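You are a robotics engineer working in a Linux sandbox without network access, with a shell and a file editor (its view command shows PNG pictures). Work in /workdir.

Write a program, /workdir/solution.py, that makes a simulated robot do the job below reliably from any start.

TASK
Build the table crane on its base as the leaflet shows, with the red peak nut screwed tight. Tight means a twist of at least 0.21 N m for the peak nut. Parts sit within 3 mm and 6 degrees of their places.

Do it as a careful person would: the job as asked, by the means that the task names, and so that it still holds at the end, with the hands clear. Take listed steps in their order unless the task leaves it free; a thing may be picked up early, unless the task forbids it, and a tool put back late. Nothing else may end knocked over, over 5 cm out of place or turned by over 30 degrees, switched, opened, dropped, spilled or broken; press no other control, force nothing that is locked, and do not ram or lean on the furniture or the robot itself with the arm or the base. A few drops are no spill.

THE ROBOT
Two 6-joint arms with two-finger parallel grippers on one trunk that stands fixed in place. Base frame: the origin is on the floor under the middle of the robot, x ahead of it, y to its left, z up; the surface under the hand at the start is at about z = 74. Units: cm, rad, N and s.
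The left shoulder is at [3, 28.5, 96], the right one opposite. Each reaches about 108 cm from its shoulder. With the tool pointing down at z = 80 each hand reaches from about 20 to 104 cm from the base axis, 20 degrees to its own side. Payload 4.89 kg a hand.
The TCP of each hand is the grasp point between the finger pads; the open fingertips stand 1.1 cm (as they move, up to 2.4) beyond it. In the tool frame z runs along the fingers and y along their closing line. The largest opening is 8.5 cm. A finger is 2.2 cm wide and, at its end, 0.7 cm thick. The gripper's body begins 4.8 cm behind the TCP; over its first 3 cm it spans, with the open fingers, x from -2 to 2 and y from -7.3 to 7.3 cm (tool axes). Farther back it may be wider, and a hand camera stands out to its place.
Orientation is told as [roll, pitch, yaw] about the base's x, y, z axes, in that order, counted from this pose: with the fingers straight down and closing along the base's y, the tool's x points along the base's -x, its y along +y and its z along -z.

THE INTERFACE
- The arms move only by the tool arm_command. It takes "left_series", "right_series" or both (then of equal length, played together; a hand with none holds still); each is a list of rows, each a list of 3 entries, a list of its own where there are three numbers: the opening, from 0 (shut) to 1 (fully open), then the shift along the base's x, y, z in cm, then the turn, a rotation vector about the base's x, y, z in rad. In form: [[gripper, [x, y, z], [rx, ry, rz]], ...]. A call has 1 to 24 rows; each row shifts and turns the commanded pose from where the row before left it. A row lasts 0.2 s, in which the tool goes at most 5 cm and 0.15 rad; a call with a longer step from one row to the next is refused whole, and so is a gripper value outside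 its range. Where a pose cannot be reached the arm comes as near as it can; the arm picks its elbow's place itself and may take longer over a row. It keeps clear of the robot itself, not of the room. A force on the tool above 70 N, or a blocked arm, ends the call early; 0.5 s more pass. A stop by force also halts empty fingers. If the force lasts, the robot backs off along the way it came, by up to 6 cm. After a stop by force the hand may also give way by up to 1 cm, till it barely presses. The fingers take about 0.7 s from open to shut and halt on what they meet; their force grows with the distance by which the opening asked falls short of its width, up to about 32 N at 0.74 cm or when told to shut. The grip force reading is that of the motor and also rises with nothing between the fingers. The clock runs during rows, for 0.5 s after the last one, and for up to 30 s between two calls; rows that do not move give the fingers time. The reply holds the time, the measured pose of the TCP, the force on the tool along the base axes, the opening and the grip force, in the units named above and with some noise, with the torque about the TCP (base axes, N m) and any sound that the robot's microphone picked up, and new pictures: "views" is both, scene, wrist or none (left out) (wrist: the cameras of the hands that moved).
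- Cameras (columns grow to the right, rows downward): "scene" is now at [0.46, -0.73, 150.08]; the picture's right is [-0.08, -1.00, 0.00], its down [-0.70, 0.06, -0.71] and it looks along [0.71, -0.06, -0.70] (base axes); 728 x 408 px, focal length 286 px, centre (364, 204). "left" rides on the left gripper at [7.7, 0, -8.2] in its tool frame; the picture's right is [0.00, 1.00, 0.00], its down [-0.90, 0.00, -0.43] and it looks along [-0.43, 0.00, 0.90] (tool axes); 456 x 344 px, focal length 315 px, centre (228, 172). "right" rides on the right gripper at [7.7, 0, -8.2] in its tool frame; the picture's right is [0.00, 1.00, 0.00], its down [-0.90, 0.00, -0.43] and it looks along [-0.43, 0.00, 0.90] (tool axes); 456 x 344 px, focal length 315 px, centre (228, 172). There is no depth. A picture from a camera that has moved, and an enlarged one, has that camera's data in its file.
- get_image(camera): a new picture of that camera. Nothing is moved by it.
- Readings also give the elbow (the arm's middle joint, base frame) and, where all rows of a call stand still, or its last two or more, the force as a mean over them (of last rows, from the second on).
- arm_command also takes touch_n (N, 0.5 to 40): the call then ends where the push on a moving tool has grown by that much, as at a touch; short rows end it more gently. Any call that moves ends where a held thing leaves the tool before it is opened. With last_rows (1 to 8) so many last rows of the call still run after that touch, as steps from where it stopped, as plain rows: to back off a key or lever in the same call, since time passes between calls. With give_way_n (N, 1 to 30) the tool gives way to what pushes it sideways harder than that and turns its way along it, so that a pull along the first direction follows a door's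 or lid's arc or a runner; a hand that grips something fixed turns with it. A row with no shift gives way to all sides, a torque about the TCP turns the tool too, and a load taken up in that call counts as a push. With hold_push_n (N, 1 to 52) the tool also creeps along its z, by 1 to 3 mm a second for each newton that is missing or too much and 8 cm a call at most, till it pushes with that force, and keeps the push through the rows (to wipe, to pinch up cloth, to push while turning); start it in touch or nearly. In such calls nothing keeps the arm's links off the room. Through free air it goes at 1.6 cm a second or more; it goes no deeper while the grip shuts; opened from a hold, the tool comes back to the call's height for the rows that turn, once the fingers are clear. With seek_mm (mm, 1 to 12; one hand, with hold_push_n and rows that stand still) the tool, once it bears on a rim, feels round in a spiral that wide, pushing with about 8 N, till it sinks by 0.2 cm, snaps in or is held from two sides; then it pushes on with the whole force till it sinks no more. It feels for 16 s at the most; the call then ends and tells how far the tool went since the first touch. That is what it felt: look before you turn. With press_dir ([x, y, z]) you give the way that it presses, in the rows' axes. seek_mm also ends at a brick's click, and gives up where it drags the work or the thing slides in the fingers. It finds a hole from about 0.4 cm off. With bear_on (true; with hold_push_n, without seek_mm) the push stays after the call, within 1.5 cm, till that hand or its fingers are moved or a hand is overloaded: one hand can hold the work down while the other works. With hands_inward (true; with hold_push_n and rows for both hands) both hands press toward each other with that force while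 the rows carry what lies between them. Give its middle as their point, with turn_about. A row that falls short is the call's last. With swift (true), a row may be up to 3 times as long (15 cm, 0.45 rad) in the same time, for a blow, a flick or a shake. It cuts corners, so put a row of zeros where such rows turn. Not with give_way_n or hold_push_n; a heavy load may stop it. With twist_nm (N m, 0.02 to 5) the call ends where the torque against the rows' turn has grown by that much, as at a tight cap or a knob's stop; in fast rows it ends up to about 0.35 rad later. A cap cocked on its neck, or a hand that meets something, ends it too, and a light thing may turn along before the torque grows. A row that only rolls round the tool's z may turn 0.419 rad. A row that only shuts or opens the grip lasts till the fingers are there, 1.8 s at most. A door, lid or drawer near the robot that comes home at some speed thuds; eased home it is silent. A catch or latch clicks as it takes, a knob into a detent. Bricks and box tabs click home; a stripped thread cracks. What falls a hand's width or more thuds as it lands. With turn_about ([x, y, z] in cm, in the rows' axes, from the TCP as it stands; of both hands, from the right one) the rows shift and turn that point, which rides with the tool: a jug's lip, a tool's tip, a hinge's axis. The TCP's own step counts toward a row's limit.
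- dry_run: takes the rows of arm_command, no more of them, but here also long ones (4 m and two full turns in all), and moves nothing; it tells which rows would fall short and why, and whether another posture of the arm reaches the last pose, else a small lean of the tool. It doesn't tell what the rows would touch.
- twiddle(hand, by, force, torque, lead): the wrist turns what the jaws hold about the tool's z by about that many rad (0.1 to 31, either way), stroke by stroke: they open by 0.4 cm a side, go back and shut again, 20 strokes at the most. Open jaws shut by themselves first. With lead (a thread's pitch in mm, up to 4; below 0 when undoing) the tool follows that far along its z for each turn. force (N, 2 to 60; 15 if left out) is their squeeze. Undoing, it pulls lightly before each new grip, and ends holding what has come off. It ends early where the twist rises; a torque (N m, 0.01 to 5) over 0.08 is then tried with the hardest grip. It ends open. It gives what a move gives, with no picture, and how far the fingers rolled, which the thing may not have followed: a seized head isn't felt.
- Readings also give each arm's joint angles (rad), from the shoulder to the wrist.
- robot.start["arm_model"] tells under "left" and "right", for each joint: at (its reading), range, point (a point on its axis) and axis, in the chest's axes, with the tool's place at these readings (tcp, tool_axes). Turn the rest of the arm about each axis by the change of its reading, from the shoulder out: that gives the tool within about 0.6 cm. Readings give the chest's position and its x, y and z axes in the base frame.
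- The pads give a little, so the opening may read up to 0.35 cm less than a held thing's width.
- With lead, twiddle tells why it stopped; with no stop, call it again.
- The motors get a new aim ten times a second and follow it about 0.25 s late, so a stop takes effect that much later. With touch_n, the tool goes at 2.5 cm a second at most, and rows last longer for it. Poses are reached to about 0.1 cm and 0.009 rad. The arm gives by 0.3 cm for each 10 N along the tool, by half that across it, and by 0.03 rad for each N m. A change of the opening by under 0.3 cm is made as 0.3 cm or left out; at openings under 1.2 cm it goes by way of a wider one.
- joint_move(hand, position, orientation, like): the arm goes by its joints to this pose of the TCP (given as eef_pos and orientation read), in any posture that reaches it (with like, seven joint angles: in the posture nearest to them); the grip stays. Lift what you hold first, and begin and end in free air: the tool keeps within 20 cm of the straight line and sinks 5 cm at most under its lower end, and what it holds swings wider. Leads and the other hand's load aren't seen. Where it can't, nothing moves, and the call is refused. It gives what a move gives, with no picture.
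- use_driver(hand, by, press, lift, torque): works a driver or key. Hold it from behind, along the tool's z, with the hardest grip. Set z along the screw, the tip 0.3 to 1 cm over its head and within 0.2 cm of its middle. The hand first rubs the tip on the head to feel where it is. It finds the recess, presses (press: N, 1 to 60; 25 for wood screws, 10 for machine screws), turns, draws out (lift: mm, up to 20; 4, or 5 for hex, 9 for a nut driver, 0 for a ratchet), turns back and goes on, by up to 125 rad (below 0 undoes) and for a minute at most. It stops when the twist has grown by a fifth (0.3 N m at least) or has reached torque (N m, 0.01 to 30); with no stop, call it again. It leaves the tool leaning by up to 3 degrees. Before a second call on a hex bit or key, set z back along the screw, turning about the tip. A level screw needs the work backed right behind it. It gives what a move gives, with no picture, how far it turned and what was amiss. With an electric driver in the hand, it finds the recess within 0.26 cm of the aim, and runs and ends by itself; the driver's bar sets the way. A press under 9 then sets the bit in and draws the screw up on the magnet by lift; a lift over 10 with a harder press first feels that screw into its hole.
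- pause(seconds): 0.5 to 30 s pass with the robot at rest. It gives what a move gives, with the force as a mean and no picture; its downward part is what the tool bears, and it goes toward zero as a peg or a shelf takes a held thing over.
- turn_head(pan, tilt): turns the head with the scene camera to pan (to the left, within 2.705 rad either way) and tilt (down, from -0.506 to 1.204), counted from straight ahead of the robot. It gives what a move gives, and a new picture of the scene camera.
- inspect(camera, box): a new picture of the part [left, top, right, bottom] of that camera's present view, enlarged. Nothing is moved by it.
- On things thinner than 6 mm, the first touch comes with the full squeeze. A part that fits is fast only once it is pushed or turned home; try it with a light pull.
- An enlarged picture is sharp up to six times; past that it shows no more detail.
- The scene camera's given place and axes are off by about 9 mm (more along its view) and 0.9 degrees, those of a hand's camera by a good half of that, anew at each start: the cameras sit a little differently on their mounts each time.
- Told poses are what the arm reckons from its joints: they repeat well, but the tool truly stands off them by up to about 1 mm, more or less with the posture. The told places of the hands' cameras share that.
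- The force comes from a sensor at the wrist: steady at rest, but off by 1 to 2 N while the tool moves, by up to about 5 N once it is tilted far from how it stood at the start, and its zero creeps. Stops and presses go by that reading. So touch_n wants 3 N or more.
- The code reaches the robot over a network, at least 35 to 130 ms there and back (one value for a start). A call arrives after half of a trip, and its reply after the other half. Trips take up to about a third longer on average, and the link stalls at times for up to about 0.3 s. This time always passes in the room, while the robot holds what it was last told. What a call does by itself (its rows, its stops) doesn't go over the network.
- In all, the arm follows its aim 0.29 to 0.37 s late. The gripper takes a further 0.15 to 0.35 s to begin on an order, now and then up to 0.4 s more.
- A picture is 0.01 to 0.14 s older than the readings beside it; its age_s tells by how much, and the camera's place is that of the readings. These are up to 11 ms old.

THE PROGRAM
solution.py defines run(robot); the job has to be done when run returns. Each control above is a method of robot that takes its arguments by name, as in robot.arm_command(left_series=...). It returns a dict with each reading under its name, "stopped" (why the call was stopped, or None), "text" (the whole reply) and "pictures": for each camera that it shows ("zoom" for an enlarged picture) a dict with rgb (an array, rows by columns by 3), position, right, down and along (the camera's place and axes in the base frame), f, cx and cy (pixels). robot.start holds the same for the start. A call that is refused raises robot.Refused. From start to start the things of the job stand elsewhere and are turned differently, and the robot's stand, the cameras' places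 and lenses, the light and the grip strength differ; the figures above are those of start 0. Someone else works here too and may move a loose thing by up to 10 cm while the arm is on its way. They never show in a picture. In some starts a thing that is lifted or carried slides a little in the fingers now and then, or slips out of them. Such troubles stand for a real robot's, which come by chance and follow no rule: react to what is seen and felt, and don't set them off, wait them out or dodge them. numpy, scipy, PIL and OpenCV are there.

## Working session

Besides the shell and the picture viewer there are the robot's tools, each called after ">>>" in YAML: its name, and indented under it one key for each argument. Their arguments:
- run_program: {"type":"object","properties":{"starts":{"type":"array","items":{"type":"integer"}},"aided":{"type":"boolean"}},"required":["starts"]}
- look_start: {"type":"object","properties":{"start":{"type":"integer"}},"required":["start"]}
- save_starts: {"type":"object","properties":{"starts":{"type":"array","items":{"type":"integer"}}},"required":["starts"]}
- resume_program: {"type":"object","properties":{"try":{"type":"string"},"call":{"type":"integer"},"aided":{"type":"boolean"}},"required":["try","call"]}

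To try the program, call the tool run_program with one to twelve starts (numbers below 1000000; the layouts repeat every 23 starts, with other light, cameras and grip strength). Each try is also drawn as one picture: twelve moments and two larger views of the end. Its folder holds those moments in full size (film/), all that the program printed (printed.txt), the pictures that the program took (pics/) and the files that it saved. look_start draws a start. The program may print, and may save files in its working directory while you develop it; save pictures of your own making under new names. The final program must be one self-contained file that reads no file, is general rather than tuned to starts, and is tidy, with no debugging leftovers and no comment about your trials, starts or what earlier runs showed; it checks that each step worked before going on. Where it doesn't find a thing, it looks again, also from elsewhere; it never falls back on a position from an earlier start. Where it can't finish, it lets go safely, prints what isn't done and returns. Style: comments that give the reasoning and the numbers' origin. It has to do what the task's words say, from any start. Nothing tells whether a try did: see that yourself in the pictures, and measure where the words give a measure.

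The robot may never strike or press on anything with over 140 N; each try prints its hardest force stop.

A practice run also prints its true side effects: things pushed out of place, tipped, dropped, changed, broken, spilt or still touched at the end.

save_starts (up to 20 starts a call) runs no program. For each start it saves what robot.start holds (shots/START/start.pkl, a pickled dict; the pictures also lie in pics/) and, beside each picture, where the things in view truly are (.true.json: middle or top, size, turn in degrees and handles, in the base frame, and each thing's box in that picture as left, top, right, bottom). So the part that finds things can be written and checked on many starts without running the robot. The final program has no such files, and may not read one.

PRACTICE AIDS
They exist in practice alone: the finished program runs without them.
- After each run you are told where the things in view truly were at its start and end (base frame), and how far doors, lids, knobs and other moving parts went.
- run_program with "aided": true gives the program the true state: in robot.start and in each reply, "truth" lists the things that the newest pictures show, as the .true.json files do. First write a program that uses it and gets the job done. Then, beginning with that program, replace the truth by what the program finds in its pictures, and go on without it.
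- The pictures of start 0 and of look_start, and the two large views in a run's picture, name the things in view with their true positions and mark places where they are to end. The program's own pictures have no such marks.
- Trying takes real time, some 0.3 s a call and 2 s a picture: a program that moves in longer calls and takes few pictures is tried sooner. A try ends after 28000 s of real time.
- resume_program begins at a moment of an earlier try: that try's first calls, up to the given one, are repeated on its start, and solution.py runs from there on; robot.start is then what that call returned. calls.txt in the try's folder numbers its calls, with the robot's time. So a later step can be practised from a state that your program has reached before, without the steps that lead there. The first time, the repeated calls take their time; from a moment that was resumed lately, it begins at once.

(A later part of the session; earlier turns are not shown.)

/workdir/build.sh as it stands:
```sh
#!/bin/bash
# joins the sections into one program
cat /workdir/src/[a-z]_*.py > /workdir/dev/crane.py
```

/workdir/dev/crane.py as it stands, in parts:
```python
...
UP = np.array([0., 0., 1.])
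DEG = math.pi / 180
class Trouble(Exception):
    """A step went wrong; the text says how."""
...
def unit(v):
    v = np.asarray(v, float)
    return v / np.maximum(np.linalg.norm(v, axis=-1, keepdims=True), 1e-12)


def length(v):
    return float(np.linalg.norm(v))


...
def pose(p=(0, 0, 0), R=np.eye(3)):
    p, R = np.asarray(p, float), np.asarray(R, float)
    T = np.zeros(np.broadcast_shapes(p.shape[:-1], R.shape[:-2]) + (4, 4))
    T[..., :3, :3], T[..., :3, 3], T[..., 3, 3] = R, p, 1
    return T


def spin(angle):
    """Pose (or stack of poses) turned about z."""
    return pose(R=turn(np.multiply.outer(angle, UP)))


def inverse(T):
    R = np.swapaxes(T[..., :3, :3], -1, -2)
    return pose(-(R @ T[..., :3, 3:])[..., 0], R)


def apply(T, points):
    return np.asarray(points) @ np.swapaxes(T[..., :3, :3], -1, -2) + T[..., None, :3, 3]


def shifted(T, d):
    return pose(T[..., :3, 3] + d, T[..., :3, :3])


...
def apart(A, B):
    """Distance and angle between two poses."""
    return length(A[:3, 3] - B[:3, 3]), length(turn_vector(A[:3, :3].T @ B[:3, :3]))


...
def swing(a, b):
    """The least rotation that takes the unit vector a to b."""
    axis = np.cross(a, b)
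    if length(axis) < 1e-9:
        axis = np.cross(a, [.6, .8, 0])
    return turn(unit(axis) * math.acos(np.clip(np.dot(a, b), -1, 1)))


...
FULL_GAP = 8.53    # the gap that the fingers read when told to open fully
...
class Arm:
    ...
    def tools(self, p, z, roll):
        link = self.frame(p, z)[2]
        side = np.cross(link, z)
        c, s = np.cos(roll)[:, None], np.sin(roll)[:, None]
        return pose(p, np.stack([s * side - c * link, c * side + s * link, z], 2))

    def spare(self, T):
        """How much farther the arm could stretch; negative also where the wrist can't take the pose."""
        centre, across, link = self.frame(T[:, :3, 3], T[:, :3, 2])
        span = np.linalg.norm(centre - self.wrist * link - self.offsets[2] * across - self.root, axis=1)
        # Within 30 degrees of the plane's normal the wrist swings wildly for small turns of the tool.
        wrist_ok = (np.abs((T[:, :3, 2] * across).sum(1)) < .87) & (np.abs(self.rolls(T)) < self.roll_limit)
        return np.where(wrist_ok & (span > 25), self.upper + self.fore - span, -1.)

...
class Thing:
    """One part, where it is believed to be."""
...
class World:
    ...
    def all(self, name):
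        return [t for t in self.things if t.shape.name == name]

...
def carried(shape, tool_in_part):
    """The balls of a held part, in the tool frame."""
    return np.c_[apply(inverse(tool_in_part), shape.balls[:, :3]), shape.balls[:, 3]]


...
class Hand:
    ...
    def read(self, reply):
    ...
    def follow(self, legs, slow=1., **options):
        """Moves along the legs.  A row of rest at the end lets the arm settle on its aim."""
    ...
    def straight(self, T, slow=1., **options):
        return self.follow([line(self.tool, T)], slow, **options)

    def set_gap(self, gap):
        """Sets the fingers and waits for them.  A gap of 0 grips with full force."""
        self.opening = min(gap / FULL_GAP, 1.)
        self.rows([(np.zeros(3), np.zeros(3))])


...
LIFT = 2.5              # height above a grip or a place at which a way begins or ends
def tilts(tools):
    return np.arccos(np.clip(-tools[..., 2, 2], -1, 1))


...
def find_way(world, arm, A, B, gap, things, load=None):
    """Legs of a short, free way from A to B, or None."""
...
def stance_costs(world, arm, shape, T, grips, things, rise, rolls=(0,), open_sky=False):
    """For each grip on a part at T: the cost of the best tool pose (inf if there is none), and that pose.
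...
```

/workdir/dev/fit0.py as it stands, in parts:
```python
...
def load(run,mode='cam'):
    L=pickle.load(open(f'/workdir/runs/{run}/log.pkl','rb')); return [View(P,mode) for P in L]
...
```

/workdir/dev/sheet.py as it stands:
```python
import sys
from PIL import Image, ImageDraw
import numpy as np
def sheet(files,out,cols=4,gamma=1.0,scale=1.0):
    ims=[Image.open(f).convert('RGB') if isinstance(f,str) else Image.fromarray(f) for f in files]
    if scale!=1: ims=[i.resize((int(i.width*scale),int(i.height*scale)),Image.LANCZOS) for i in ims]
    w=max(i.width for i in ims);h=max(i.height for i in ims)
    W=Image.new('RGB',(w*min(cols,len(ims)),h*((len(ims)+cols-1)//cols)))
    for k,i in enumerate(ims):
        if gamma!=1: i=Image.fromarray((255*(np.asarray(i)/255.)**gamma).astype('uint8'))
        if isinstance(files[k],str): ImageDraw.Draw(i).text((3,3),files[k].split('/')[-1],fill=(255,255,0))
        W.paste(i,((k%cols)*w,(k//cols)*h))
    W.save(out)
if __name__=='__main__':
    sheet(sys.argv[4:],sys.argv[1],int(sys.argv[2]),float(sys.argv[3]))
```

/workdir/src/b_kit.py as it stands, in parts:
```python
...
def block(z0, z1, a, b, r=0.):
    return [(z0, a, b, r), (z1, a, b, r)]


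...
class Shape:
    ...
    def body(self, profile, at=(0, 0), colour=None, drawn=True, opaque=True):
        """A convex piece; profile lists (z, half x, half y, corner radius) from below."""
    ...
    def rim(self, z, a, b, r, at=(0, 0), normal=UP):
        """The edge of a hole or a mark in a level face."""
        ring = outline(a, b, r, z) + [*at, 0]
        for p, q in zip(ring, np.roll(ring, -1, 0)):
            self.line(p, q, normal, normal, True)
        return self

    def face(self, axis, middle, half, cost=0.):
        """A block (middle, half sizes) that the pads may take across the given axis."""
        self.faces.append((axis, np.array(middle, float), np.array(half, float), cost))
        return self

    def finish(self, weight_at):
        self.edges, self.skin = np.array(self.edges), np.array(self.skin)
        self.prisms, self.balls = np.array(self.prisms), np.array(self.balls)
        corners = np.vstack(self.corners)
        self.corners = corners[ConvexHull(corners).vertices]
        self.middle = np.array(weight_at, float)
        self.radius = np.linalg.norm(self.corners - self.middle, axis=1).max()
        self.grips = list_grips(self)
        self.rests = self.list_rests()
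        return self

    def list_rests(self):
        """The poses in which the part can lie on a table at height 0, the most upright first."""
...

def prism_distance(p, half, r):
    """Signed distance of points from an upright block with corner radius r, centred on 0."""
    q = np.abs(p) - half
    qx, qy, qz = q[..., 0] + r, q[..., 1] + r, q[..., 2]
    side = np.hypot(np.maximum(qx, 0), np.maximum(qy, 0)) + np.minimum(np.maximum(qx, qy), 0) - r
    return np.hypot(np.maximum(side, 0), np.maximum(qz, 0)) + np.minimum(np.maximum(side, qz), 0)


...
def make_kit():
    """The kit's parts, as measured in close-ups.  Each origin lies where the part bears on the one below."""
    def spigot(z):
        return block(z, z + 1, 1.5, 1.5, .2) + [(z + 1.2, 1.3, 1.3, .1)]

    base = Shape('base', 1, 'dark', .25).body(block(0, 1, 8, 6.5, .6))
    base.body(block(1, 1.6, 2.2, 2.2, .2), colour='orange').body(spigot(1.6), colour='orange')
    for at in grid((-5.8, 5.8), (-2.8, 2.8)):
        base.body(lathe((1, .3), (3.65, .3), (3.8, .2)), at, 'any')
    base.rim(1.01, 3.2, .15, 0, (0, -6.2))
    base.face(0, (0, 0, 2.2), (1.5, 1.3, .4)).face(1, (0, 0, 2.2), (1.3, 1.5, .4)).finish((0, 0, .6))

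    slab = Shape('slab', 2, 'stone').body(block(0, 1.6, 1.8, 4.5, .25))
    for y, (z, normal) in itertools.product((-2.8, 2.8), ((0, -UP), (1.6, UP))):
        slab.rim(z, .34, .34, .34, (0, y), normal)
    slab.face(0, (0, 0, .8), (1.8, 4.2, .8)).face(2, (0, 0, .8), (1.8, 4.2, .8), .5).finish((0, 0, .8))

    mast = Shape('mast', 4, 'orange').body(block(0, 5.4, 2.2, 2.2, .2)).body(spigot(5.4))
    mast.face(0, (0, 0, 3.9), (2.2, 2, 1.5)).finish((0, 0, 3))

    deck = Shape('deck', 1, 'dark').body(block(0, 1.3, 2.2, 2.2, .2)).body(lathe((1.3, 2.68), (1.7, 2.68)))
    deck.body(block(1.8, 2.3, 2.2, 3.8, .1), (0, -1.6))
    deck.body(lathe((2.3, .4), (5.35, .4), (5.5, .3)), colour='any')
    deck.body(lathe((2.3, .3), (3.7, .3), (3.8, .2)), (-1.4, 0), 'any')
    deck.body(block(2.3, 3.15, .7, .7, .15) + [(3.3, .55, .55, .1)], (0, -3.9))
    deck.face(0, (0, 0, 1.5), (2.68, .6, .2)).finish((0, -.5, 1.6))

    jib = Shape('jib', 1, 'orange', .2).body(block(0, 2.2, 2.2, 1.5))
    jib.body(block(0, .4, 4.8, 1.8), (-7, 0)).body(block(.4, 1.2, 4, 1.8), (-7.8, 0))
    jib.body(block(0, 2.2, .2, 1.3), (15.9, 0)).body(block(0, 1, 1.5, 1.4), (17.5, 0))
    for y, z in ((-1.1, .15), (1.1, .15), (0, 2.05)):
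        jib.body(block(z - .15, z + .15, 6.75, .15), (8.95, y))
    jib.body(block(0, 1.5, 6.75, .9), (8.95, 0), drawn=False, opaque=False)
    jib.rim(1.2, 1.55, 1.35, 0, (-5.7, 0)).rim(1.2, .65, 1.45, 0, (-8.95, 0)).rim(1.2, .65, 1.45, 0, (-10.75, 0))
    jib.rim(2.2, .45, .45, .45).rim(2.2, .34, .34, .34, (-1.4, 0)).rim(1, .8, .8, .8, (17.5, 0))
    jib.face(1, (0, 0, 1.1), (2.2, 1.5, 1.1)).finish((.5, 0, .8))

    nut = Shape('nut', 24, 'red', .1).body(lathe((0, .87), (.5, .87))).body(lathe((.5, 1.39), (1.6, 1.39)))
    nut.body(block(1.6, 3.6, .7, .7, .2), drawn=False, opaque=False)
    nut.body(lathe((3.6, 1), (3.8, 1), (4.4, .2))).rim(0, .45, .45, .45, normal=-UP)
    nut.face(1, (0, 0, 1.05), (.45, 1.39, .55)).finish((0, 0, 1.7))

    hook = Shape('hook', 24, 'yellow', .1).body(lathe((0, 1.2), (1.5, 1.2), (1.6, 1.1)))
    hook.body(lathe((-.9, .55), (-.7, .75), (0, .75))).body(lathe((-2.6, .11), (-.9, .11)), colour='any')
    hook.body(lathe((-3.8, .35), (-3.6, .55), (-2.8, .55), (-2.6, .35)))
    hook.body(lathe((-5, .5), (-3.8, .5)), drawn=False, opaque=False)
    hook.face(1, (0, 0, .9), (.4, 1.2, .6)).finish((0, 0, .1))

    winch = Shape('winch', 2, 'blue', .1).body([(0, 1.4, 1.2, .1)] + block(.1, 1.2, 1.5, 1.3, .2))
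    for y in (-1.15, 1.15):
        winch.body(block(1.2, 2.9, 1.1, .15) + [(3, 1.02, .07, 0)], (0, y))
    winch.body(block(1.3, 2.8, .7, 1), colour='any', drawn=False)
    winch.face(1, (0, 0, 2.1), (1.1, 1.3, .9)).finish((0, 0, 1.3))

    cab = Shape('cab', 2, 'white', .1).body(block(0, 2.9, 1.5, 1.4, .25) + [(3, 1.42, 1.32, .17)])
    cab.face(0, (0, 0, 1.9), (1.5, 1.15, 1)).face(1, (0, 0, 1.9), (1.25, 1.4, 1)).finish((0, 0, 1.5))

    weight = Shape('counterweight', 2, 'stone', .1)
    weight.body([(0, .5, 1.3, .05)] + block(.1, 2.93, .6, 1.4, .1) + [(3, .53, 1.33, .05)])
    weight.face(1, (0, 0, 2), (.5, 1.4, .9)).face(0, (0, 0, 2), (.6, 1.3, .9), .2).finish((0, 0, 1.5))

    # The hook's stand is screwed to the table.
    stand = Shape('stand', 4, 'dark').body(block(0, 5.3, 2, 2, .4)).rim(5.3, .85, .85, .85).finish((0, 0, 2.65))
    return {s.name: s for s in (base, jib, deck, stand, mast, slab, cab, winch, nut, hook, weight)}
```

```bash
cd /workdir/src && python3 - <<'E'
import re
s=open('b_kit.py').read()
a=s.index("        self.rests = self.list_rests()"); b=s.index("def prism_distance")
s=s[:a]+"""        self.rests = [pose((self.corners @ down).max() * UP, swing(down, -UP)) for down in unit(downs)]
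        return self


"""+s[b:]
s=s.replace("""    def finish(self, weight_at):
""","""    def finish(self, weight_at, *downs):
        \"\"\"downs: for each way in which the part can lie, its direction that then points down; the usual one first.\"\"\"
""")
s=s.replace(".finish((0, 0, .6))",".finish((0, 0, .6), -UP)")
s=s.replace(".finish((0, 0, .8))",".finish((0, 0, .8), -UP, x, y)")
s=s.replace(".finish((0, 0, 3))",".finish((0, 0, 3), -UP, x, UP)")
s=s.replace(".face(0, (0, 0, 1.5), (2.68, .6, .2)).finish((0, -.5, 1.6))",""".face(0, (0, 0, 1.5), (2.68, .6, .2))
    deck.finish((0, -.5, 1.6), -UP, (.94, 0, -.33), (-.94, 0, -.33), (0, .94, -.33),
                (.86, 0, .51), (-.86, 0, .51), (0, .85, .53), (0, -.47, .88))""")
s=s.replace(".finish((.5, 0, .8))",".finish((.5, 0, .8), -UP, y, -y, UP)")
s=s.replace(".finish((0, 0, 1.7))",".finish((0, 0, 1.7), (.98, 0, .18), -UP)")
s=s.replace(".finish((0, 0, .1))",".finish((0, 0, .1), (.98, 0, -.17), UP)")
s=s.replace(".finish((0, 0, 1.3))",".finish((0, 0, 1.3), -UP, y, (.97, 0, .23), UP)")
s=s.replace(".finish((0, 0, 1.5))",".finish((0, 0, 1.5), -UP, x, y, UP)")
s=s.replace(".finish((0, 0, 2.65))",".finish((0, 0, 2.65), -UP)")
s=s.replace("    def spigot(z):","    x, y = np.eye(3)[:2]\n\n    def spigot(z):")
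s=s.replace("""    for y, (z, normal) in itertools.product((-2.8, 2.8), ((0, -UP), (1.6, UP))):
        slab.rim(z, .34, .34, .34, (0, y), normal)""","""    for at in ((0, -2.8), (0, 2.8)):
        slab.rim(0, .34, .34, .34, at, -UP).rim(1.6, .34, .34, .34, at)""")
s=s.replace("""    for y, z in ((-1.1, .15), (1.1, .15), (0, 2.05)):
        jib.body(block(z - .15, z + .15, 6.75, .15), (8.95, y))""","""    for side, z in ((-1.1, .15), (1.1, .15), (0, 2.05)):
        jib.body(block(z - .15, z + .15, 6.75, .15), (8.95, side))""")
s=s.replace("""    for y in (-1.15, 1.15):
        winch.body(block(1.2, 2.9, 1.1, .15) + [(3, 1.02, .07, 0)], (0, y))""","""    for side in (-1.15, 1.15):
        winch.body(block(1.2, 2.9, 1.1, .15) + [(3, 1.02, .07, 0)], (0, side))""")
open('b_kit.py','w').write(s)
E
cd /workdir && ./build.sh && cat > dev/truth.py <<'E'
"""Development only: true poses from the practice aids."""
import json,numpy as np
import crane as C
NAMES={'ballast slab':'slab','counterweight':'counterweight','crane base':'base','crane cab':'cab','crane jib':'jib','crane winch':'winch','hook block':'hook','mast section':'mast','peak nut':'nut','slewing deck':'deck'}
CEN={'slab':(0,0,.8),'counterweight':(0,0,1.5),'base':(0,0,1.9),'cab':(0,0,1.5),'jib':(3.6,0,1.1),'winch':(0,0,1.5),'hook':(0,0,-1.7),'mast':(0,0,3.3),'nut':(0,0,2.2),'deck':(0,-1.35,2.75)}
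def topose(K,t):
    n=NAMES[t['name']]; s=K[n]; yaw=np.radians(t['yaw'])
    if t['tilt']<8:
        R=C.spin(yaw)[:3,:3]
    else:
        r=s.rests[0]; h=np.arctan2(r[1,2],r[0,2]); want=yaw-(np.pi/2-.035 if n=='hook' else 0)
        R=(C.spin(want-h)@r)[:3,:3]
    T=C.pose(np.array(t['centre'])-R@CEN[n],R)
    if t['tilt']>=8: T[2,3]=74+s.rests[0][2,3]
    return n,T
def layout(K,i):
    th={}
    for c in('scene','left','right'):
        for t in json.load(open(f'/workdir/shots/{i%23}/pics/000_{c}.true.json'))['things']: th[(t['name'],tuple(t['centre']))]=t
    return [topose(K,t) for k,t in sorted(th.items())]
def world(K,i):
    w=C.World(74.); w.back=107.5
    w.things=[C.Thing(K[n],T) for n,T in layout(K,i)]
    return w
E
python3 - <<'E'
import sys,time; sys.path.insert(0,'dev')
import pickle,numpy as np,cv2
from crane import *
import truth
from sheet import sheet
np.set_printoptions(precision=2,suppress=True)
K=make_kit()
ims=[]
for i in range(20):
    w=truth.world(K,i); S=4.5
    im=np.full((int(62*S),int(110*S),3),230,np.uint8)
    def px(X): return np.c_[(55-X[:,1])*S,(112-X[:,0])*S].astype(np.int32)
    for t in w.things:
        col={'orange':(240,130,30),'red':(220,0,0),'yellow':(220,200,0),'blue':(0,60,220),'stone':(150,150,150),'white':(255,255,255),'dark':(50,50,50)}[t.shape.colour]
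        cv2.fillConvexPoly(im,cv2.convexHull(px(apply(t.pose,t.shape.corners))),col)
    b=w.all('base')[0].pose; p=px(apply(b,np.array([[-11.8,0,0],[19,0,0]]))); cv2.arrowedLine(im,tuple(p[0].tolist()),tuple(p[1].tolist()),(255,0,255),1,tipLength=.1)
    for s in(-1,1): cv2.circle(im,tuple(px(np.array([[6,42*s,0]]))[0].tolist()),int(92*S),(0,150,0),1)
    cv2.putText(im,'%d (%d)'%(i,len(w.things)),(3,15),0,.5,(0,0,0)); cv2.rectangle(im,(0,0),im.shape[1::-1],(0,0,0)); ims.append(im)
sheet(ims,'pics/o.png',4)
E
```

```text
(no output)
```

View /workdir/pics/o.png

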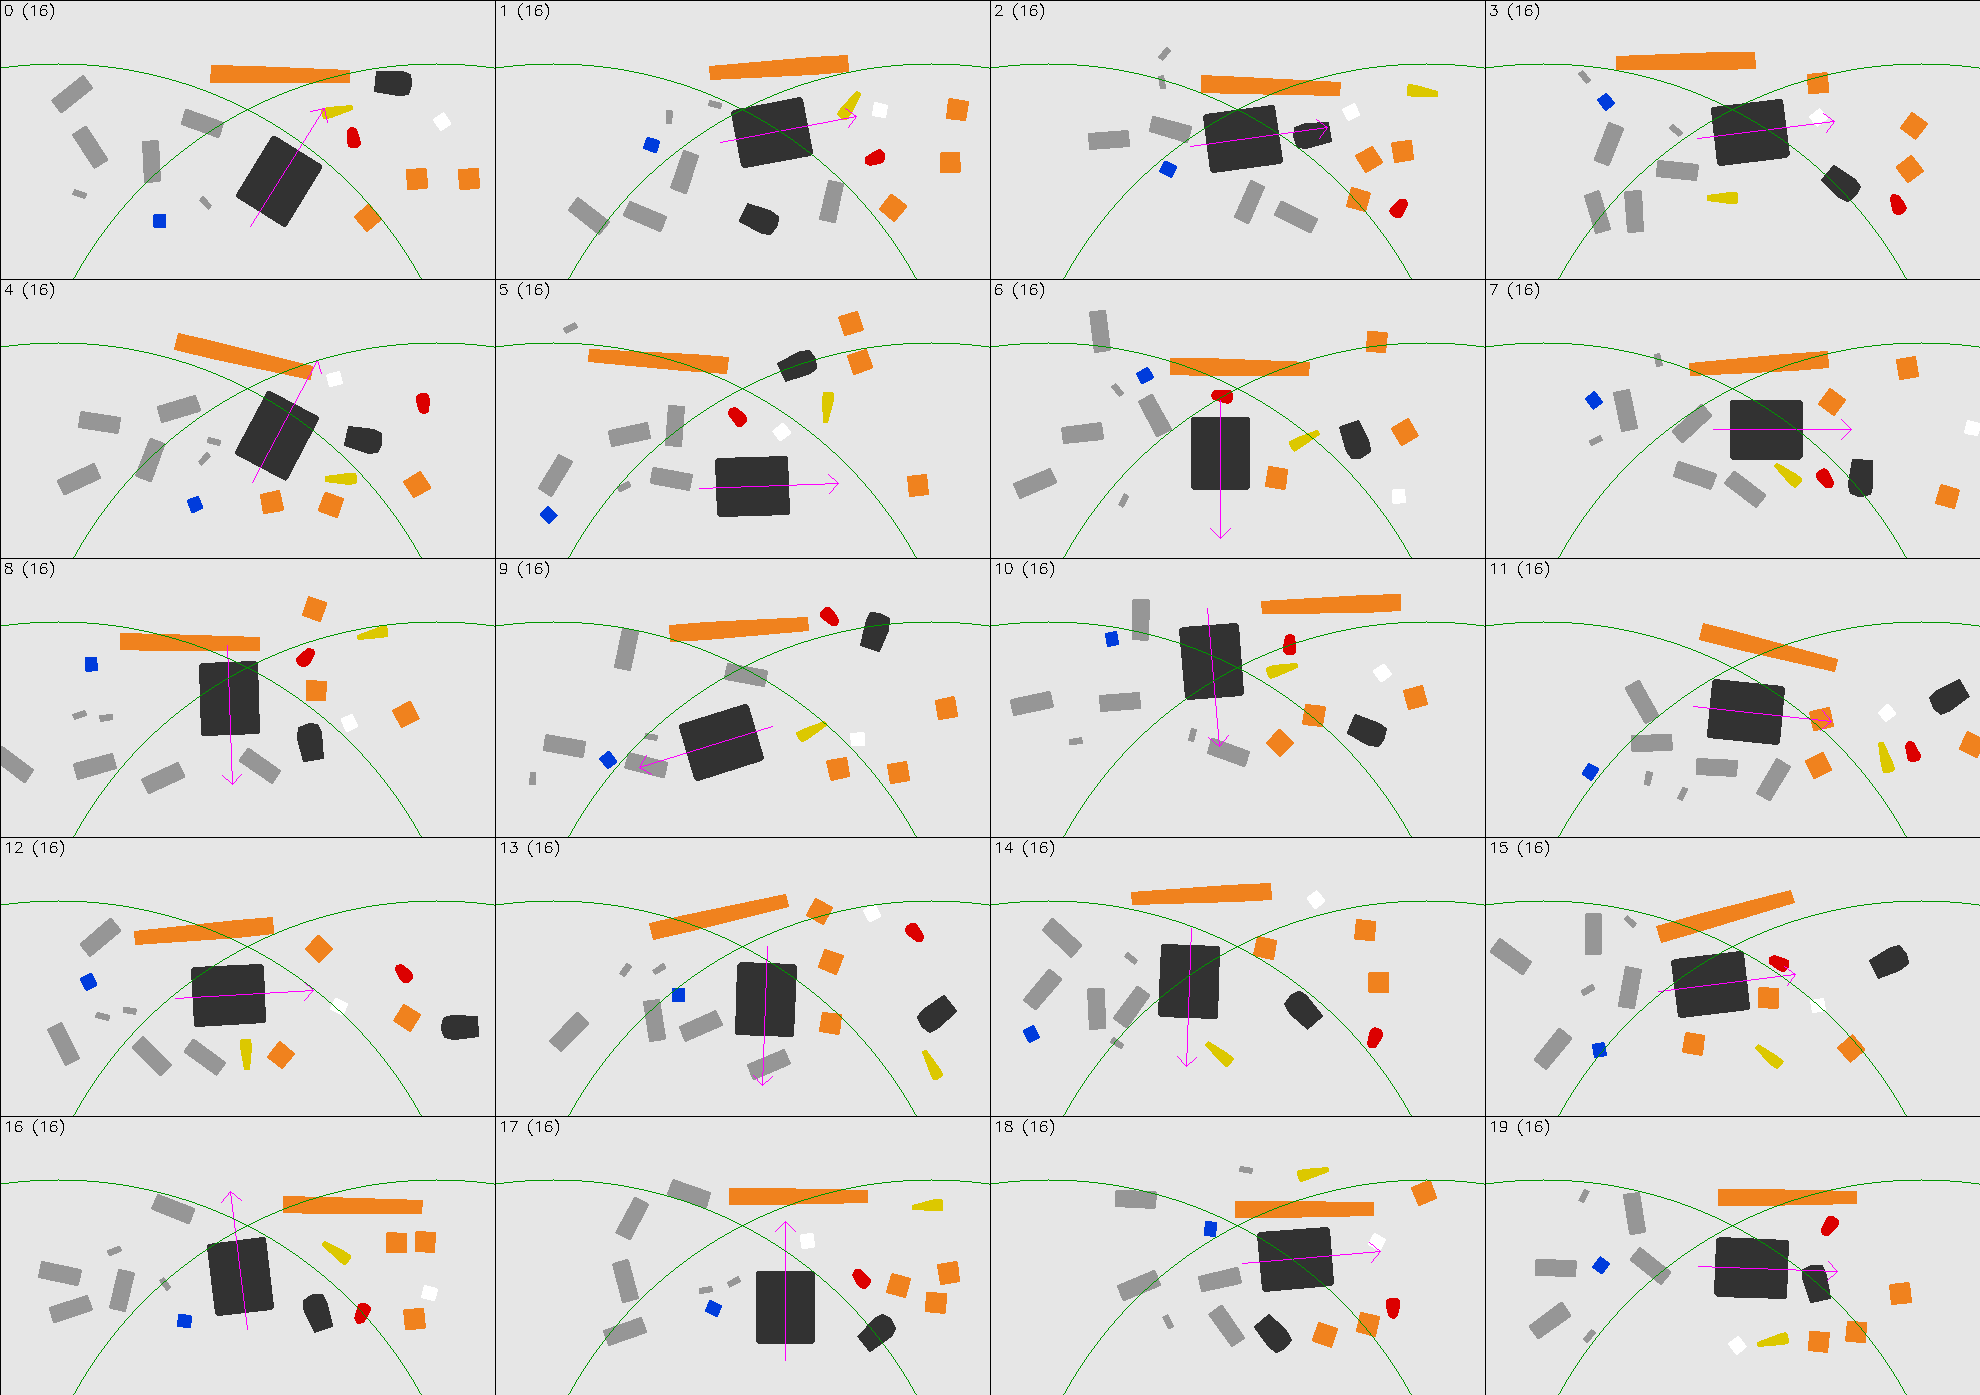

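```bash
cd /workdir && cat > dev/rec.py <<'E'
"""Development only: records every call and reply."""
import pickle,time,numpy as np
class Rec:
    def __init__(s,robot):
        s._r=robot; s.start=robot.start; s.Refused=robot.Refused; s.f=open('rec.pkl','wb'); s.n=0; s.tag=''; s.last=robot.start; s.t=0
        pickle.dump(('start',{},dict(robot.start),''),s.f)
    def note(s,*a): pickle.dump(('note',a,None,s.tag),s.f); s.f.flush()
    def __getattr__(s,name):
        fn=getattr(s._r,name)
        def call(**k):
            s.n+=1; r=fn(**k); s.last=r; s.t=r.get('t',s.t)
            pickle.dump((name,k,dict(r),s.tag),s.f); s.f.flush()
            return r
        return call
def load(run):
    import glob
    f=open(glob.glob(f'/workdir/runs/{run}*')[0]+'/rec.pkl','rb'); out=[]
    while True:
        try: out.append(pickle.load(f))
        except EOFError: return out
E
cat > dev/ex.py <<'E'
from crane import *
import truth,rec,pickle
np.set_printoptions(precision=2,suppress=True,linewidth=200)
PLACES=[('slab',(5.8,0,1)),('slab',(-5.8,0,1)),('slab',(5.8,0,2.6)),('slab',(-5.8,0,2.6)),('mast',(0,0,1.6)),('mast',(0,0,7)),('mast',(0,0,12.4)),('deck',(0,0,17.8)),('jib',(0,0,20.1)),('nut',(0,0,22.3)),('hook',(17.5,0,21.1)),('winch',(-5.7,0,20.5)),('cab',(0,-3.9,20.1)),('counterweight',(-8.95,0,20.5)),('counterweight',(-10.75,0,20.5))]
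DEPTH=dict(slab=2.8,mast=1.2,deck=1.2,jib=3.2,nut=1,hook=5,winch=.8,cab=1,counterweight=.8)
class Ex:
    def __init__(s,robot,lay,stand):
        s.r=rec.Rec(robot); s.K=make_kit(); s.w=truth.world(s.K,lay); s.w.things.append(Thing(s.K['stand'],pose(stand)))
        s.H={h:Hand(s.r,h) for h in('left','right')}
    def say(s,h,tag,*a):
        r=s.r.last; snd=[l for l in r['text'].split('\n') if 'sound' in l.lower() or 'hear' in l.lower() or 'click' in l]
        print('%3d %6.1f'%(s.r.n,s.r.t),h.side[0],tag,*a,'F',h.force,'gap',h.gap,(r['stopped'] or '')[:40],*snd)
    def go(s,h,T,gap=None):
        if gap is not None: h.opening=min(gap/FULL_GAP,1)
        oth=[t for t in s.w.things if t is not h.holds]
        way=find_way(s.w,h.arm,h.tool,T,max(h.gap,h.opening*FULL_GAP),oth,carried(h.holds.shape,h.grip) if h.holds else None)
        if way is None: raise Trouble('no way')
        st=h.follow(way)
        if st or apart(h.tool,T)[0]>.25: s.say(h,'GO',apart(h.tool,T))
    def park(s,h):
        T=h.arm.tools(np.array([[42,48 if h.side=='left' else -48,108.]]),-UP[None],np.zeros(1))[0]
        if apart(h.tool,T)[0]>3: s.go(h,T)
    def pic(s,h,tag,box=None):
        s.r.tag=tag; s.r.note('world',h.side,h.tool,h.gap,[(t.shape.name,t.pose,t is h.holds) for t in s.w.things])
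        s.r.get_image(camera=h.side) if box is None else s.r.inspect(camera=h.side,box=box)
    def plan(s,t,G,rise,filt=lambda g:True,hands=None):
        oth=[o for o in s.w.things if o is not t]; best=[]; gr=[g for g in t.shape.grips if filt(g)]
        for rolls in((0,),np.array([-15,-10,-5,5,10,15])*DEG):
            for h in hands or s.H.values():
                c1,T1=stance_costs(s.w,h.arm,t.shape,t.pose,gr,oth,LIFT,rolls)
                c2,T2=stance_costs(s.w,h.arm,t.shape,G,gr,oth,rise)
                c=c1+c2+[g.cost for g in gr]; k=c.argmin()
                if np.isfinite(c[k]): best.append((c[k],h.side,gr[k],T1[k],T2[k]))
            if best: break
        return min(best,key=lambda b:b[0]) if best else None
    def pick(s,h,t,g,T):
        for o in s.H.values():
            if o is not h: s.park(o)
        s.go(h,T@pose([0,0,-8]) if h.arm.spare((T@pose([0,0,-8]))[None])[0]>.5 else shifted(T,4*UP),g.open); s.pic(h,'pre '+t.shape.name)
        h.straight(shifted(T,3*UP)); h.straight(T,touch_n=6); s.say(h,'down',h.tool[:3,3]-T[:3,3])
        h.set_gap(0); s.say(h,'shut'); h.holds=t; h.grip=g.tool
        h.straight(shifted(h.tool,LIFT*UP),2); s.say(h,'lift'); s.pic(h,'lift '+t.shape.name)
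    def place(s,h,g,T,rise,push=15,release=True):
        t=h.holds
        s.go(h,shifted(T,rise*UP)); h.straight(shifted(T,rise*UP)); s.pic(h,'hover '+t.shape.name); s.say(h,'hover',h.tool[:3,3]-T[:3,3])
        h.straight(shifted(T,-.4*UP),touch_n=3); s.say(h,'touch',h.tool[:3,3]-T[:3,3])
        for f in push if isinstance(push,list) else [push]:
            h.straight(shifted(h.tool,-1.2*UP),12,touch_n=f); s.say(h,'push%d'%f,h.tool[:3,3]-T[:3,3])
        if release: s.release(h,g,T)
    def release(s,h,g,T):
        t=h.holds
        h.set_gap(g.open); t.pose=T@inverse(g.tool); h.holds=None
        h.straight(shifted(h.tool,3*UP)); s.pic(h,'after '+t.shape.name)
        tr=[x for x in s.r.last.get('truth',[]) if truth.NAMES.get(x['name'])==t.shape.name]
        if tr:
            x=min(tr,key=lambda x:length(np.array(x['centre'])-t.middle)); print('    true',x['centre'],x['yaw'],x['tilt'],'want',apply(t.pose,np.array([truth.CEN[t.shape.name]]))[0],round(np.degrees(np.arctan2(t.pose[1,0],t.pose[0,0]))))
    def step(s,n,at,**k):
        G=s.w.all('base')[0].pose@pose(at); rise=DEPTH[n]+1
        ps=[(s.plan(t,G,rise),t) for t in s.w.all(n) if not t.built]
        (c,side,g,T1,T2),t=min([p for p in ps if p[0]],key=lambda p:p[0][0]); h=s.H[side]
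        print(n,side,'cost %.2f pitch %.0f tilt %.0f %.0f'%(c,g.pitch/DEG,tilts(T1)/DEG,tilts(T2)/DEG),g.tool[:3,3])
        s.pick(h,t,g,T1); s.place(h,g,T2,rise,**k); t.built=True
E
cat > solution.py <<'E'
import sys; sys.path.insert(0,'/workdir/dev')
from ex import *
def run(robot):
    x=Ex(robot,1,[84.49,-36.8,74])
    x.w.all('base')[0].pose=pose([82.51,-6.57,74])@spin(-78.93*DEG)
    for n,at in PLACES[:9]: x.step(n,at,push=[8,12])
    x.park(x.H['left']); x.park(x.H['right'])
E
```

```text
(no output)
```

>>> run_program:
  starts: [1]
  aided: true

```text
start 1: the program crashed; ended at 135 s after 91 calls; force stops 0; side effects: none; picture: runs/008_start1/film.png
truly, at the start (base frame, cm): crane base middle [82.5, -6.6, 75.9], turned -79.0 degrees; ballast slab middle [73.8, 12.8, 74.8], turned -109.0 degrees; ballast slab middle [64.0, 34.2, 74.8], turned -38.0 degrees; ballast slab middle [67.2, -19.8, 74.8], turned 77.0 degrees; ballast slab middle [63.9, 21.6, 74.8], turned 157.0 degrees; mast section middle [65.8, -33.4, 77.3], turned 51.0 degrees; mast section middle [87.6, -47.7, 77.3], turned 172.0 degrees; mast section middle [75.9, -46.2, 77.3], turned -88.0 degrees; slewing deck middle [63.2, -3.9, 76.7], turned 156.0 degrees; crane jib middle [96.8, -8.1, 75.1], turned 94.0 degrees; crane cab middle [87.5, -30.5, 75.5], turned -102.0 degrees; counterweight middle [86.0, 16.3, 75.5], turned -92.0 degrees; counterweight middle [88.7, 6.1, 75.5], turned 165.0 degrees; crane winch middle [79.8, 20.2, 75.5], turned 71.0 degrees; hook block middle [88.7, -23.9, 74.9], turned -127.0 degrees; peak nut middle [76.8, -29.3, 75.3], turned 114.0 degrees
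truly, at the end (base frame, cm): crane base middle [82.5, -6.6, 75.9], turned -79.0 degrees; ballast slab middle [83.6, -12.3, 77.4], turned -79.0 degrees; ballast slab middle [81.4, -0.9, 77.4], turned -79.0 degrees; ballast slab middle [83.6, -12.3, 75.8], turned 101.0 degrees; ballast slab middle [81.4, -0.8, 75.8], turned 101.0 degrees; mast section middle [65.8, -33.4, 77.3], turned 51.0 degrees; mast section middle [82.5, -6.6, 78.9], turned -169.0 degrees; mast section middle [77.3, -38.7, 76.3], turned 36.0 degrees; slewing deck middle [63.2, -3.9, 76.7], turned 156.0 degrees; crane jib middle [96.8, -8.1, 75.1], turned 94.0 degrees; crane cab middle [87.5, -30.5, 75.5], turned -102.0 degrees; counterweight middle [86.0, 16.3, 75.5], turned -92.0 degrees; counterweight middle [88.7, 6.1, 75.5], turned 165.0 degrees; crane winch middle [79.8, 20.2, 75.5], turned 71.0 degrees; hook block middle [88.7, -23.9, 74.9], turned -127.0 degrees; peak nut middle [76.8, -29.3, 75.3], turned 114.0 degrees
F [-0.1 -0.3 -0.5] gap 4.65 
 55   80.2 l shut F [ 0.1  0.2 -0.6] gap 3.6 
 56   81.7 l lift F [ 0.4  0.3 -2.2] gap 3.6 
 60   85.8 l hover [0.08 0.04 3.82] F [-0.1 -0.3 -2.2] gap 3.6 
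 61   88.4 l touch [0.   0.02 0.07] F [ 0.9 -0.1  0.1] gap 3.6 stopped in row 4 (left hand): the force 
 62   89.7 l push8 [0.   0.02 0.06] F [0.4 0.1 0.6] gap 3.6 stopped in row 4 (left hand): the force 
 63   91.2 l push12 [0.   0.01 0.06] F [0.4 0.1 0.8] gap 3.6 stopped in row 5 (left hand): the force 
    true [81.4, -0.9, 77.4] -79.0 0 want [81.4  -0.88 77.4 ] 101
mast right cost 0.00 pitch 0 tilt 0 0 [0.   0.   5.19]
 71  105.8 r down [-0.01  0.    0.08] F [-0.1 -0.5  0.4] gap 5.45 
 72  107.7 r shut F [ 0.5 -1.   0.3] gap 4.35 
 73  109.2 r lift F [-0.4 -0.2 -0.3] gap 4.35 
 77  114.6 r hover [ 0.04 -0.03  2.24] F [-0.2 -0.3  0.2] gap 4.35 
 78  116.1 r touch [0.01 0.01 1.07] F [-0.3  0.1 -0.1] gap 4.35 stopped in row 2 (right hand): the force
 79  118.0 r push8 [0.   0.01 0.03] F [-0.1  0.6  3. ] gap 4.35 
 80  119.5 r push12 [ 0.   -0.01  0.01] F [-0.5 -0.3  1.8] gap 4.35 stopped in row 5 (right hand): the force
    true [82.5, -6.6, 78.9] -169.0 0 want [82.51 -6.57 78.9 ] 101
mast right cost 0.00 pitch 0 tilt 0 0 [0.   0.   5.19]
 87  129.7 r down [ 0.04 -0.05  0.01] F [ 0.7 -0.5  0.8] gap 5.45 
 88  131.5 r shut F [ 0.3 -0.5  0.3] gap 4.35 
 89  133.0 r lift F [ 0.2 -0.2 -0.3] gap 4.35 
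Traceback (most recent call last):
  File "solution.py", line 6, in run
    for n,at in PLACES[:9]: x.step(n,at,push=[8,12])
                            ~~~~~~^^^^^^^^^^^^^^^^^^
  File "/workdir/dev/ex.py", line 62, in step
    s.pick(h,t,g,T1); s.place(h,g,T2,rise,**k); t.built=True
                      ~~~~~~~^^^^^^^^^^^^^^^^^
  File "/workdir/dev/ex.py", line 45, in place
    s.go(h,shifted(T,rise*UP)); h.straight(shifted(T,rise*UP)); s.pic(h,'hover '+t.shape.name); s.say(h,'hover',h.tool[:3,3]-T[:3,3])
    ~~~~^^^^^^^^^^^^^^^^^^^^^^
  File "/workdir/dev/ex.py", line 18, in go
    st=h.follow(way)
  File "/workdir/dev/crane.py", line 552, in follow
    stopped = self.rows([rows[i] for i in part], **options)
  File "/workdir/dev/crane.py", line 542, in rows
    raise Dropped('the %s left the fingers' % self.holds.shape.name)
crane.Dropped: the mast left the fingers
```

```bash
cd /workdir && cat runs/008_start1/printed.txt | head -70; python3 - <<'E'
import sys; sys.path.insert(0,'dev')
import rec
L=rec.load('008')
c=[x for x in L if x[0]!='note']
for i in (78,79,80,91):
    print(i,c[i][0],c[i][1] if i==91 else '',c[i][2]['text'][:700]); print()
E
```

```text
slab right cost 0.38 pitch 0 tilt 0 0 [0.   0.   2.84]
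  5    9.9 r down [ 0.05 -0.02  0.05] F [-0.3 -0.6  0.5] gap 4.6 
  6   11.8 r shut F [-0.4 -0.3  0.7] gap 3.6 
  7   13.2 r lift F [-0.1 -1.1 -1.6] gap 3.6 
 11   17.0 r hover [ 0.02 -0.05  3.8 ] F [-0.6 -0.6 -0.9] gap 3.6 
 12   18.6 r touch [ 0.06 -0.01  2.74] F [-0.5 -0.2 -1.2] gap 3.6 stopped in row 2 (right hand): the force
 13   20.4 r push8 [ 0.07 -0.01  1.56] F [-0.5  0.4 -0.6] gap 3.6 
 14   22.3 r push12 [ 0.05 -0.02  0.4 ] F [-0.1 -0.7 -0.4] gap 3.6 
    true [83.6, -12.3, 75.8] 101.0 0 want [ 83.62 -12.26  75.8 ] 101
slab right cost 0.38 pitch 0 tilt 0 0 [0.   0.   2.84]
 21   31.6 r down [ 0.   -0.05  0.03] F [ 0.1 -0.5  1. ] gap 4.65 
 22   33.6 r shut F [-0.7 -1.   1.2] gap 3.6 
 23   35.1 r lift F [-0.2 -0.4 -0.7] gap 3.6 
 27   39.5 r hover [-0.01  0.02  3.81] F [-0.2 -0.1 -0.3] gap 3.6 
 28   41.0 r touch [0.01 0.01 2.73] F [-1.1 -0.2  0.7] gap 3.6 stopped in row 2 (right hand): the force
 29   42.9 r push8 [-0.05  0.03  1.56] F [-0.1 -0.2 -0.4] gap 3.6 
 30   44.7 r push12 [-0.01  0.03  0.38] F [ 0.  -0.5 -0.8] gap 3.6 
    true [81.4, -0.8, 75.8] 101.0 0 want [81.4  -0.88 75.8 ] 101
slab right cost 0.40 pitch 0 tilt 0 0 [0.   0.   2.84]
 37   53.4 r down [ 0.    0.   -0.05] F [-0.6 -0.2  0.2] gap 4.65 
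 38   55.2 r shut F [-0.4  0.2  0.5] gap 3.6 
 39   56.7 r lift F [-0.5 -0.5 -1.1] gap 3.6 
 43   60.7 r hover [-0.08  0.05  3.76] F [ 0.3 -0.4 -0.8] gap 3.6 
 44   63.2 r touch [0.03 0.02 0.02] F [ 0.5 -0.6  0.1] gap 3.6 stopped in row 4 (right hand): the force
 45   64.7 r push8 [ 0.03  0.02 -0.  ] F [ 0.3 -0.4  0.8] gap 3.6 stopped in row 4 (right hand): the force
 46   66.2 r push12 [ 0.03  0.03 -0.02] F [-0.4 -0.6  2.7] gap 3.6 stopped in row 5 (right hand): the force
    true [83.6, -12.3, 77.4] -79.0 0 want [ 83.62 -12.26  77.4 ] 101
slab left cost 0.41 pitch 0 tilt 0 0 [0.   0.   2.84]
 54   79.0 l down [-0.02 -0.02  0.1 ] F [-0.1 -0.3 -0.5] gap 4.65 
 55   80.2 l shut F [ 0.1  0.2 -0.6] gap 3.6 
 56   81.7 l lift F [ 0.4  0.3 -2.2] gap 3.6 
 60   85.8 l hover [0.08 0.04 3.82] F [-0.1 -0.3 -2.2] gap 3.6 
 61   88.4 l touch [0.   0.02 0.07] F [ 0.9 -0.1  0.1] gap 3.6 stopped in row 4 (left hand): the force 
 62   89.7 l push8 [0.   0.02 0.06] F [0.4 0.1 0.6] gap 3.6 stopped in row 4 (left hand): the force 
 63   91.2 l push12 [0.   0.01 0.06] F [0.4 0.1 0.8] gap 3.6 stopped in row 5 (left hand): the force 
    true [81.4, -0.9, 77.4] -79.0 0 want [81.4  -0.88 77.4 ] 101
mast right cost 0.00 pitch 0 tilt 0 0 [0.   0.   5.19]
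 71  105.8 r down [-0.01  0.    0.08] F [-0.1 -0.5  0.4] gap 5.45 
 72  107.7 r shut F [ 0.5 -1.   0.3] gap 4.35 
 73  109.2 r lift F [-0.4 -0.2 -0.3] gap 4.35 
 77  114.6 r hover [ 0.04 -0.03  2.24] F [-0.2 -0.3  0.2] gap 4.35 
 78  116.1 r touch [0.01 0.01 1.07] F [-0.3  0.1 -0.1] gap 4.35 stopped in row 2 (right hand): the force
 79  118.0 r push8 [0.   0.01 0.03] F [-0.1  0.6  3. ] gap 4.35 
 80  119.5 r push12 [ 0.   -0.01  0.01] F [-0.5 -0.3  1.8] gap 4.35 stopped in row 5 (right hand): the force
    true [82.5, -6.6, 78.9] -169.0 0 want [82.51 -6.57 78.9 ] 101
mast right cost 0.00 pitch 0 tilt 0 0 [0.   0.   5.19]
 87  129.7 r down [ 0.04 -0.05  0.01] F [ 0.7 -0.5  0.8] gap 5.45 
 88  131.5 r shut F [ 0.3 -0.5  0.3] gap 4.35 
 89  133.0 r lift F [ 0.2 -0.2 -0.3] gap 4.35 
Traceback (most recent call last):
  File "solution.py", line 6, in run
    for n,at in PLACES[:9]: x.step(n,at,push=[8,12])
                            ~~~~~~^^^^^^^^^^^^^^^^^^
  File "/workdir/dev/ex.py", line 62, in step
    s.pick(h,t,g,T1); s.place(h,g,T2,rise,**k); t.built=True
                      ~~~~~~~^^^^^^^^^^^^^^^^^
  File "/workdir/dev/ex.py", line 45, in place
    s.go(h,shifted(T,rise*UP)); h.straight(shifted(T,rise*UP)); s.pic(h,'hover '+t.shape.name); s.say(h,'hover',h.tool[:3,3]-T[:3,3])
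    ~~~~^^^^^^^^^^^^^^^^^^^^^^
  File "/workdir/dev/ex.py", line 18, in go
    st=h.follow(way)
  File "/workdir/dev/crane.py", line 552, in follow
    stopped = self.rows([rows[i] for i in part], **options)
  File "/workdir/dev/crane.py", line 542, in rows
    raise Dropped('the %s left the fingers' % self.holds.shape.name)
crane.Dropped: the mast left the fingers
78 arm_command  t: 116.1
left_eef_pos: [42.03, 47.99, 107.88]
left_orientation: [-0.003, -0.001, 0.54]
left_wrist_force: [0.3, -0.1, -0.3]
left_torque: [0.01, 0.04, 0.0]
left_finger_gap: 4.65
left_grip_force: 0.0
left_joint angles: [-0.543, -0.365, 0.0, 2.028, 1.667, 1.567, -0.003]
left_elbow: [-6.6, 33.6, 135.7]
right_eef_pos: [82.52, -6.56, 81.86]
right_orientation: [-0.005, 0.002, 0.197]
right_wrist_force: [-0.3, 0.1, -0.1]
right_torque: [0.05, -0.04, 0.01]
right_finger_gap: 4.35
right_grip_force: 33.6
right_joint angles: [0.276, 1.016, 0.0, 0.876, 1.888, 1.576, 0.079]
right_elbow: [40.59, -31.5, 118.4]
right joints allow a turn about the tool's z of: [2.967, -3.142]
chest position: [0.01, 0.0, 96.0]
che

79 arm_command  t: 118.0
left_eef_pos: [42.0, 47.99, 107.89]
left_orientation: [-0.003, -0.003, 0.54]
left_wrist_force: [-0.1, 0.1, -0.1]
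left_torque: [-0.01, 0.02, 0.01]
left_finger_gap: 4.65
left_grip_force: 0.1
left_joint angles: [-0.543, -0.365, 0.0, 2.028, 1.667, 1.567, -0.003]
left_elbow: [-6.6, 33.6, 135.7]
right_eef_pos: [82.51, -6.56, 80.82]
right_orientation: [-0.002, 0.002, 0.197]
right_wrist_force: [-0.1, 0.6, 3.0]
right_torque: [0.07, 0.08, 0.03]
right_finger_gap: 4.35
right_grip_force: 33.6
right_joint angles: [0.276, 1.025, 0.0, 0.883, 1.908, 1.573, 0.077]
right_elbow: [40.79, -31.5, 118.1]
right joints allow a turn about the tool's z of: [2.967, -3.142]
chest position: [-0.02, 0.0, 96.0]
che

80 arm_command  t: 119.5
left_eef_pos: [42.01, 47.99, 107.88]
left_orientation: [-0.003, -0.001, 0.54]
left_wrist_force: [-0.4, 0.0, -0.5]
left_torque: [0.0, -0.05, 0.01]
left_finger_gap: 4.65
left_grip_force: 0.0
left_joint angles: [-0.543, -0.365, 0.0, 2.028, 1.667, 1.567, -0.003]
left_elbow: [-6.6, 33.6, 135.7]
right_eef_pos: [82.51, -6.58, 80.8]
right_orientation: [0.002, 0.002, 0.199]
right_wrist_force: [-0.5, -0.3, 1.8]
right_torque: [0.06, -0.01, 0.04]
right_finger_gap: 4.35
right_grip_force: 33.5
right_joint angles: [0.274, 1.025, 0.0, 0.885, 1.908, 1.569, 0.075]
right_elbow: [40.79, -31.5, 118.1]
right joints allow a turn about the tool's z of: [2.967, -3.142]
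chest position: [-0.01, 0.0, 96.0]
che

91 arm_command {'right_series': [[0.0, [0.0, 0.0, 1.201666666666668], [-2.168404344971009e-19, 4.336808689942018e-19, -5.20196814226756e-17]], [0.0, [0.0, 0.0, 3.433333333333323], [1.2203576812474907e-19, -2.7289861428957295e-19, 4.9815814299693505e-17]], [0.0, [0.0, 0.0, 3.433333333333337], [-1.2203262394966133e-19, 2.7289861428957295e-19, -1.2619727444815549e-18]], [0.0, [0.0, 0.0, 1.201666666666668], [2.1683414614692536e-19, 0.0, -4.50880016877483e-17]], [0.0, [0.23850515463917077, 1.4306701030927869, -0.09414524625540821], [0.00011541924009605526, -0.00016123766715791152, 0.007493792961249087]], [0.0, [0.6814432989690715, 4.087628865979383, -0.2689864178725685], [0.00032176203309450724, -0.0004642400001690831, 0.021212792911021267]], [0.0, [0.6814432989690715, 4.087628865979376, -0.2689864178725969], [0.0003085871304404384, -0.00047013409195203717, 0.020598813574649277]], [0.0, [0.6814432989690715, 4.08762886597939, -0.2689864178725543], [0.00029468890730707846, -0.0004763524820841198, 0.01960526277986734]], [0.0, [0.6814432989690857, 4.087628865979376, -0.2689864178725969], [0.0002808265638620798, -0.00048255463801315354, 0.018277638504453228]], [0.0, [0.6814432989690573, 4.087628865979383, -0.2689864178725827], [0.0002676036085402471, -0.0004884711638949694, 0.016667337565215205]], [0.0, [0.6814432989690857, 4.087628865979379, -0.2689864178725685], [0.00025557424664987864, -0.0004938533704590153, 0.014830223164914922]], [0.0, [0.6814432989690573, 4.087628865979379, -0.2689864178725827], [0.00024516660728378175, -0.0004985100819682879, 0.012825869626057555]], [0.0, [0.6814432989690857, 4.0876288659793865, -0.2689864178725685], [0.00023667216225378316, -0.0005023104065628455, 0.010701787122731636]], [0.0, [0.6814432989690715, 4.087628865979376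, -0.2689864178725827], [0.00023031186534417655, -0.0005051556761649021, 0.00851586353542907]], [0.0, [0.23850515463917077, 1.4306701030927833, -0.09414524625540821], [7.95684087170798e-05, -0.00017727076471379117, 0.0024726570843398056]], [0.0, [0.0, 0.0, 0.0], [-2.90541899194305e-21, 5.064069539449649e-20, -1.3877787807814457e-17]]]} t: 135.4
left_eef_pos: [42.03, 47.97, 107.88]
left_orientation: [-0.003, -0.003, 0.54]
left_wrist_force: [0.3, -0.5, -0.8]
left_torque: [0.07, 0.05, 0.01]
left_finger_gap: 4.65
left_grip_force: 0.1
left_joint angles: [-0.543, -0.365, 0.0, 2.028, 1.667, 1.567, -0.003]
left_elbow: [-6.6, 33.6, 135.7]
right_eef_pos: [79.05, -27.27, 89.68]
right_orientation: [-0.007, 0.005, 0.129]
right_wrist_force: [0.1, -0.8, 0.0]
right_torque: [0.13, -0.01, 0.0]
right_finger_gap: 0.0
right_grip_force: 19.4
right_joint angles: [0.021, 0.693, 0.0, 1.264, 1.953, 1.578, -0.108]
right_elbow: [33.09, -40.81, 128.69]
right joints allow a turn about the tool's z of: [3.142, -2.793]
chest position: [-0.01, -0.02, 96.0
```

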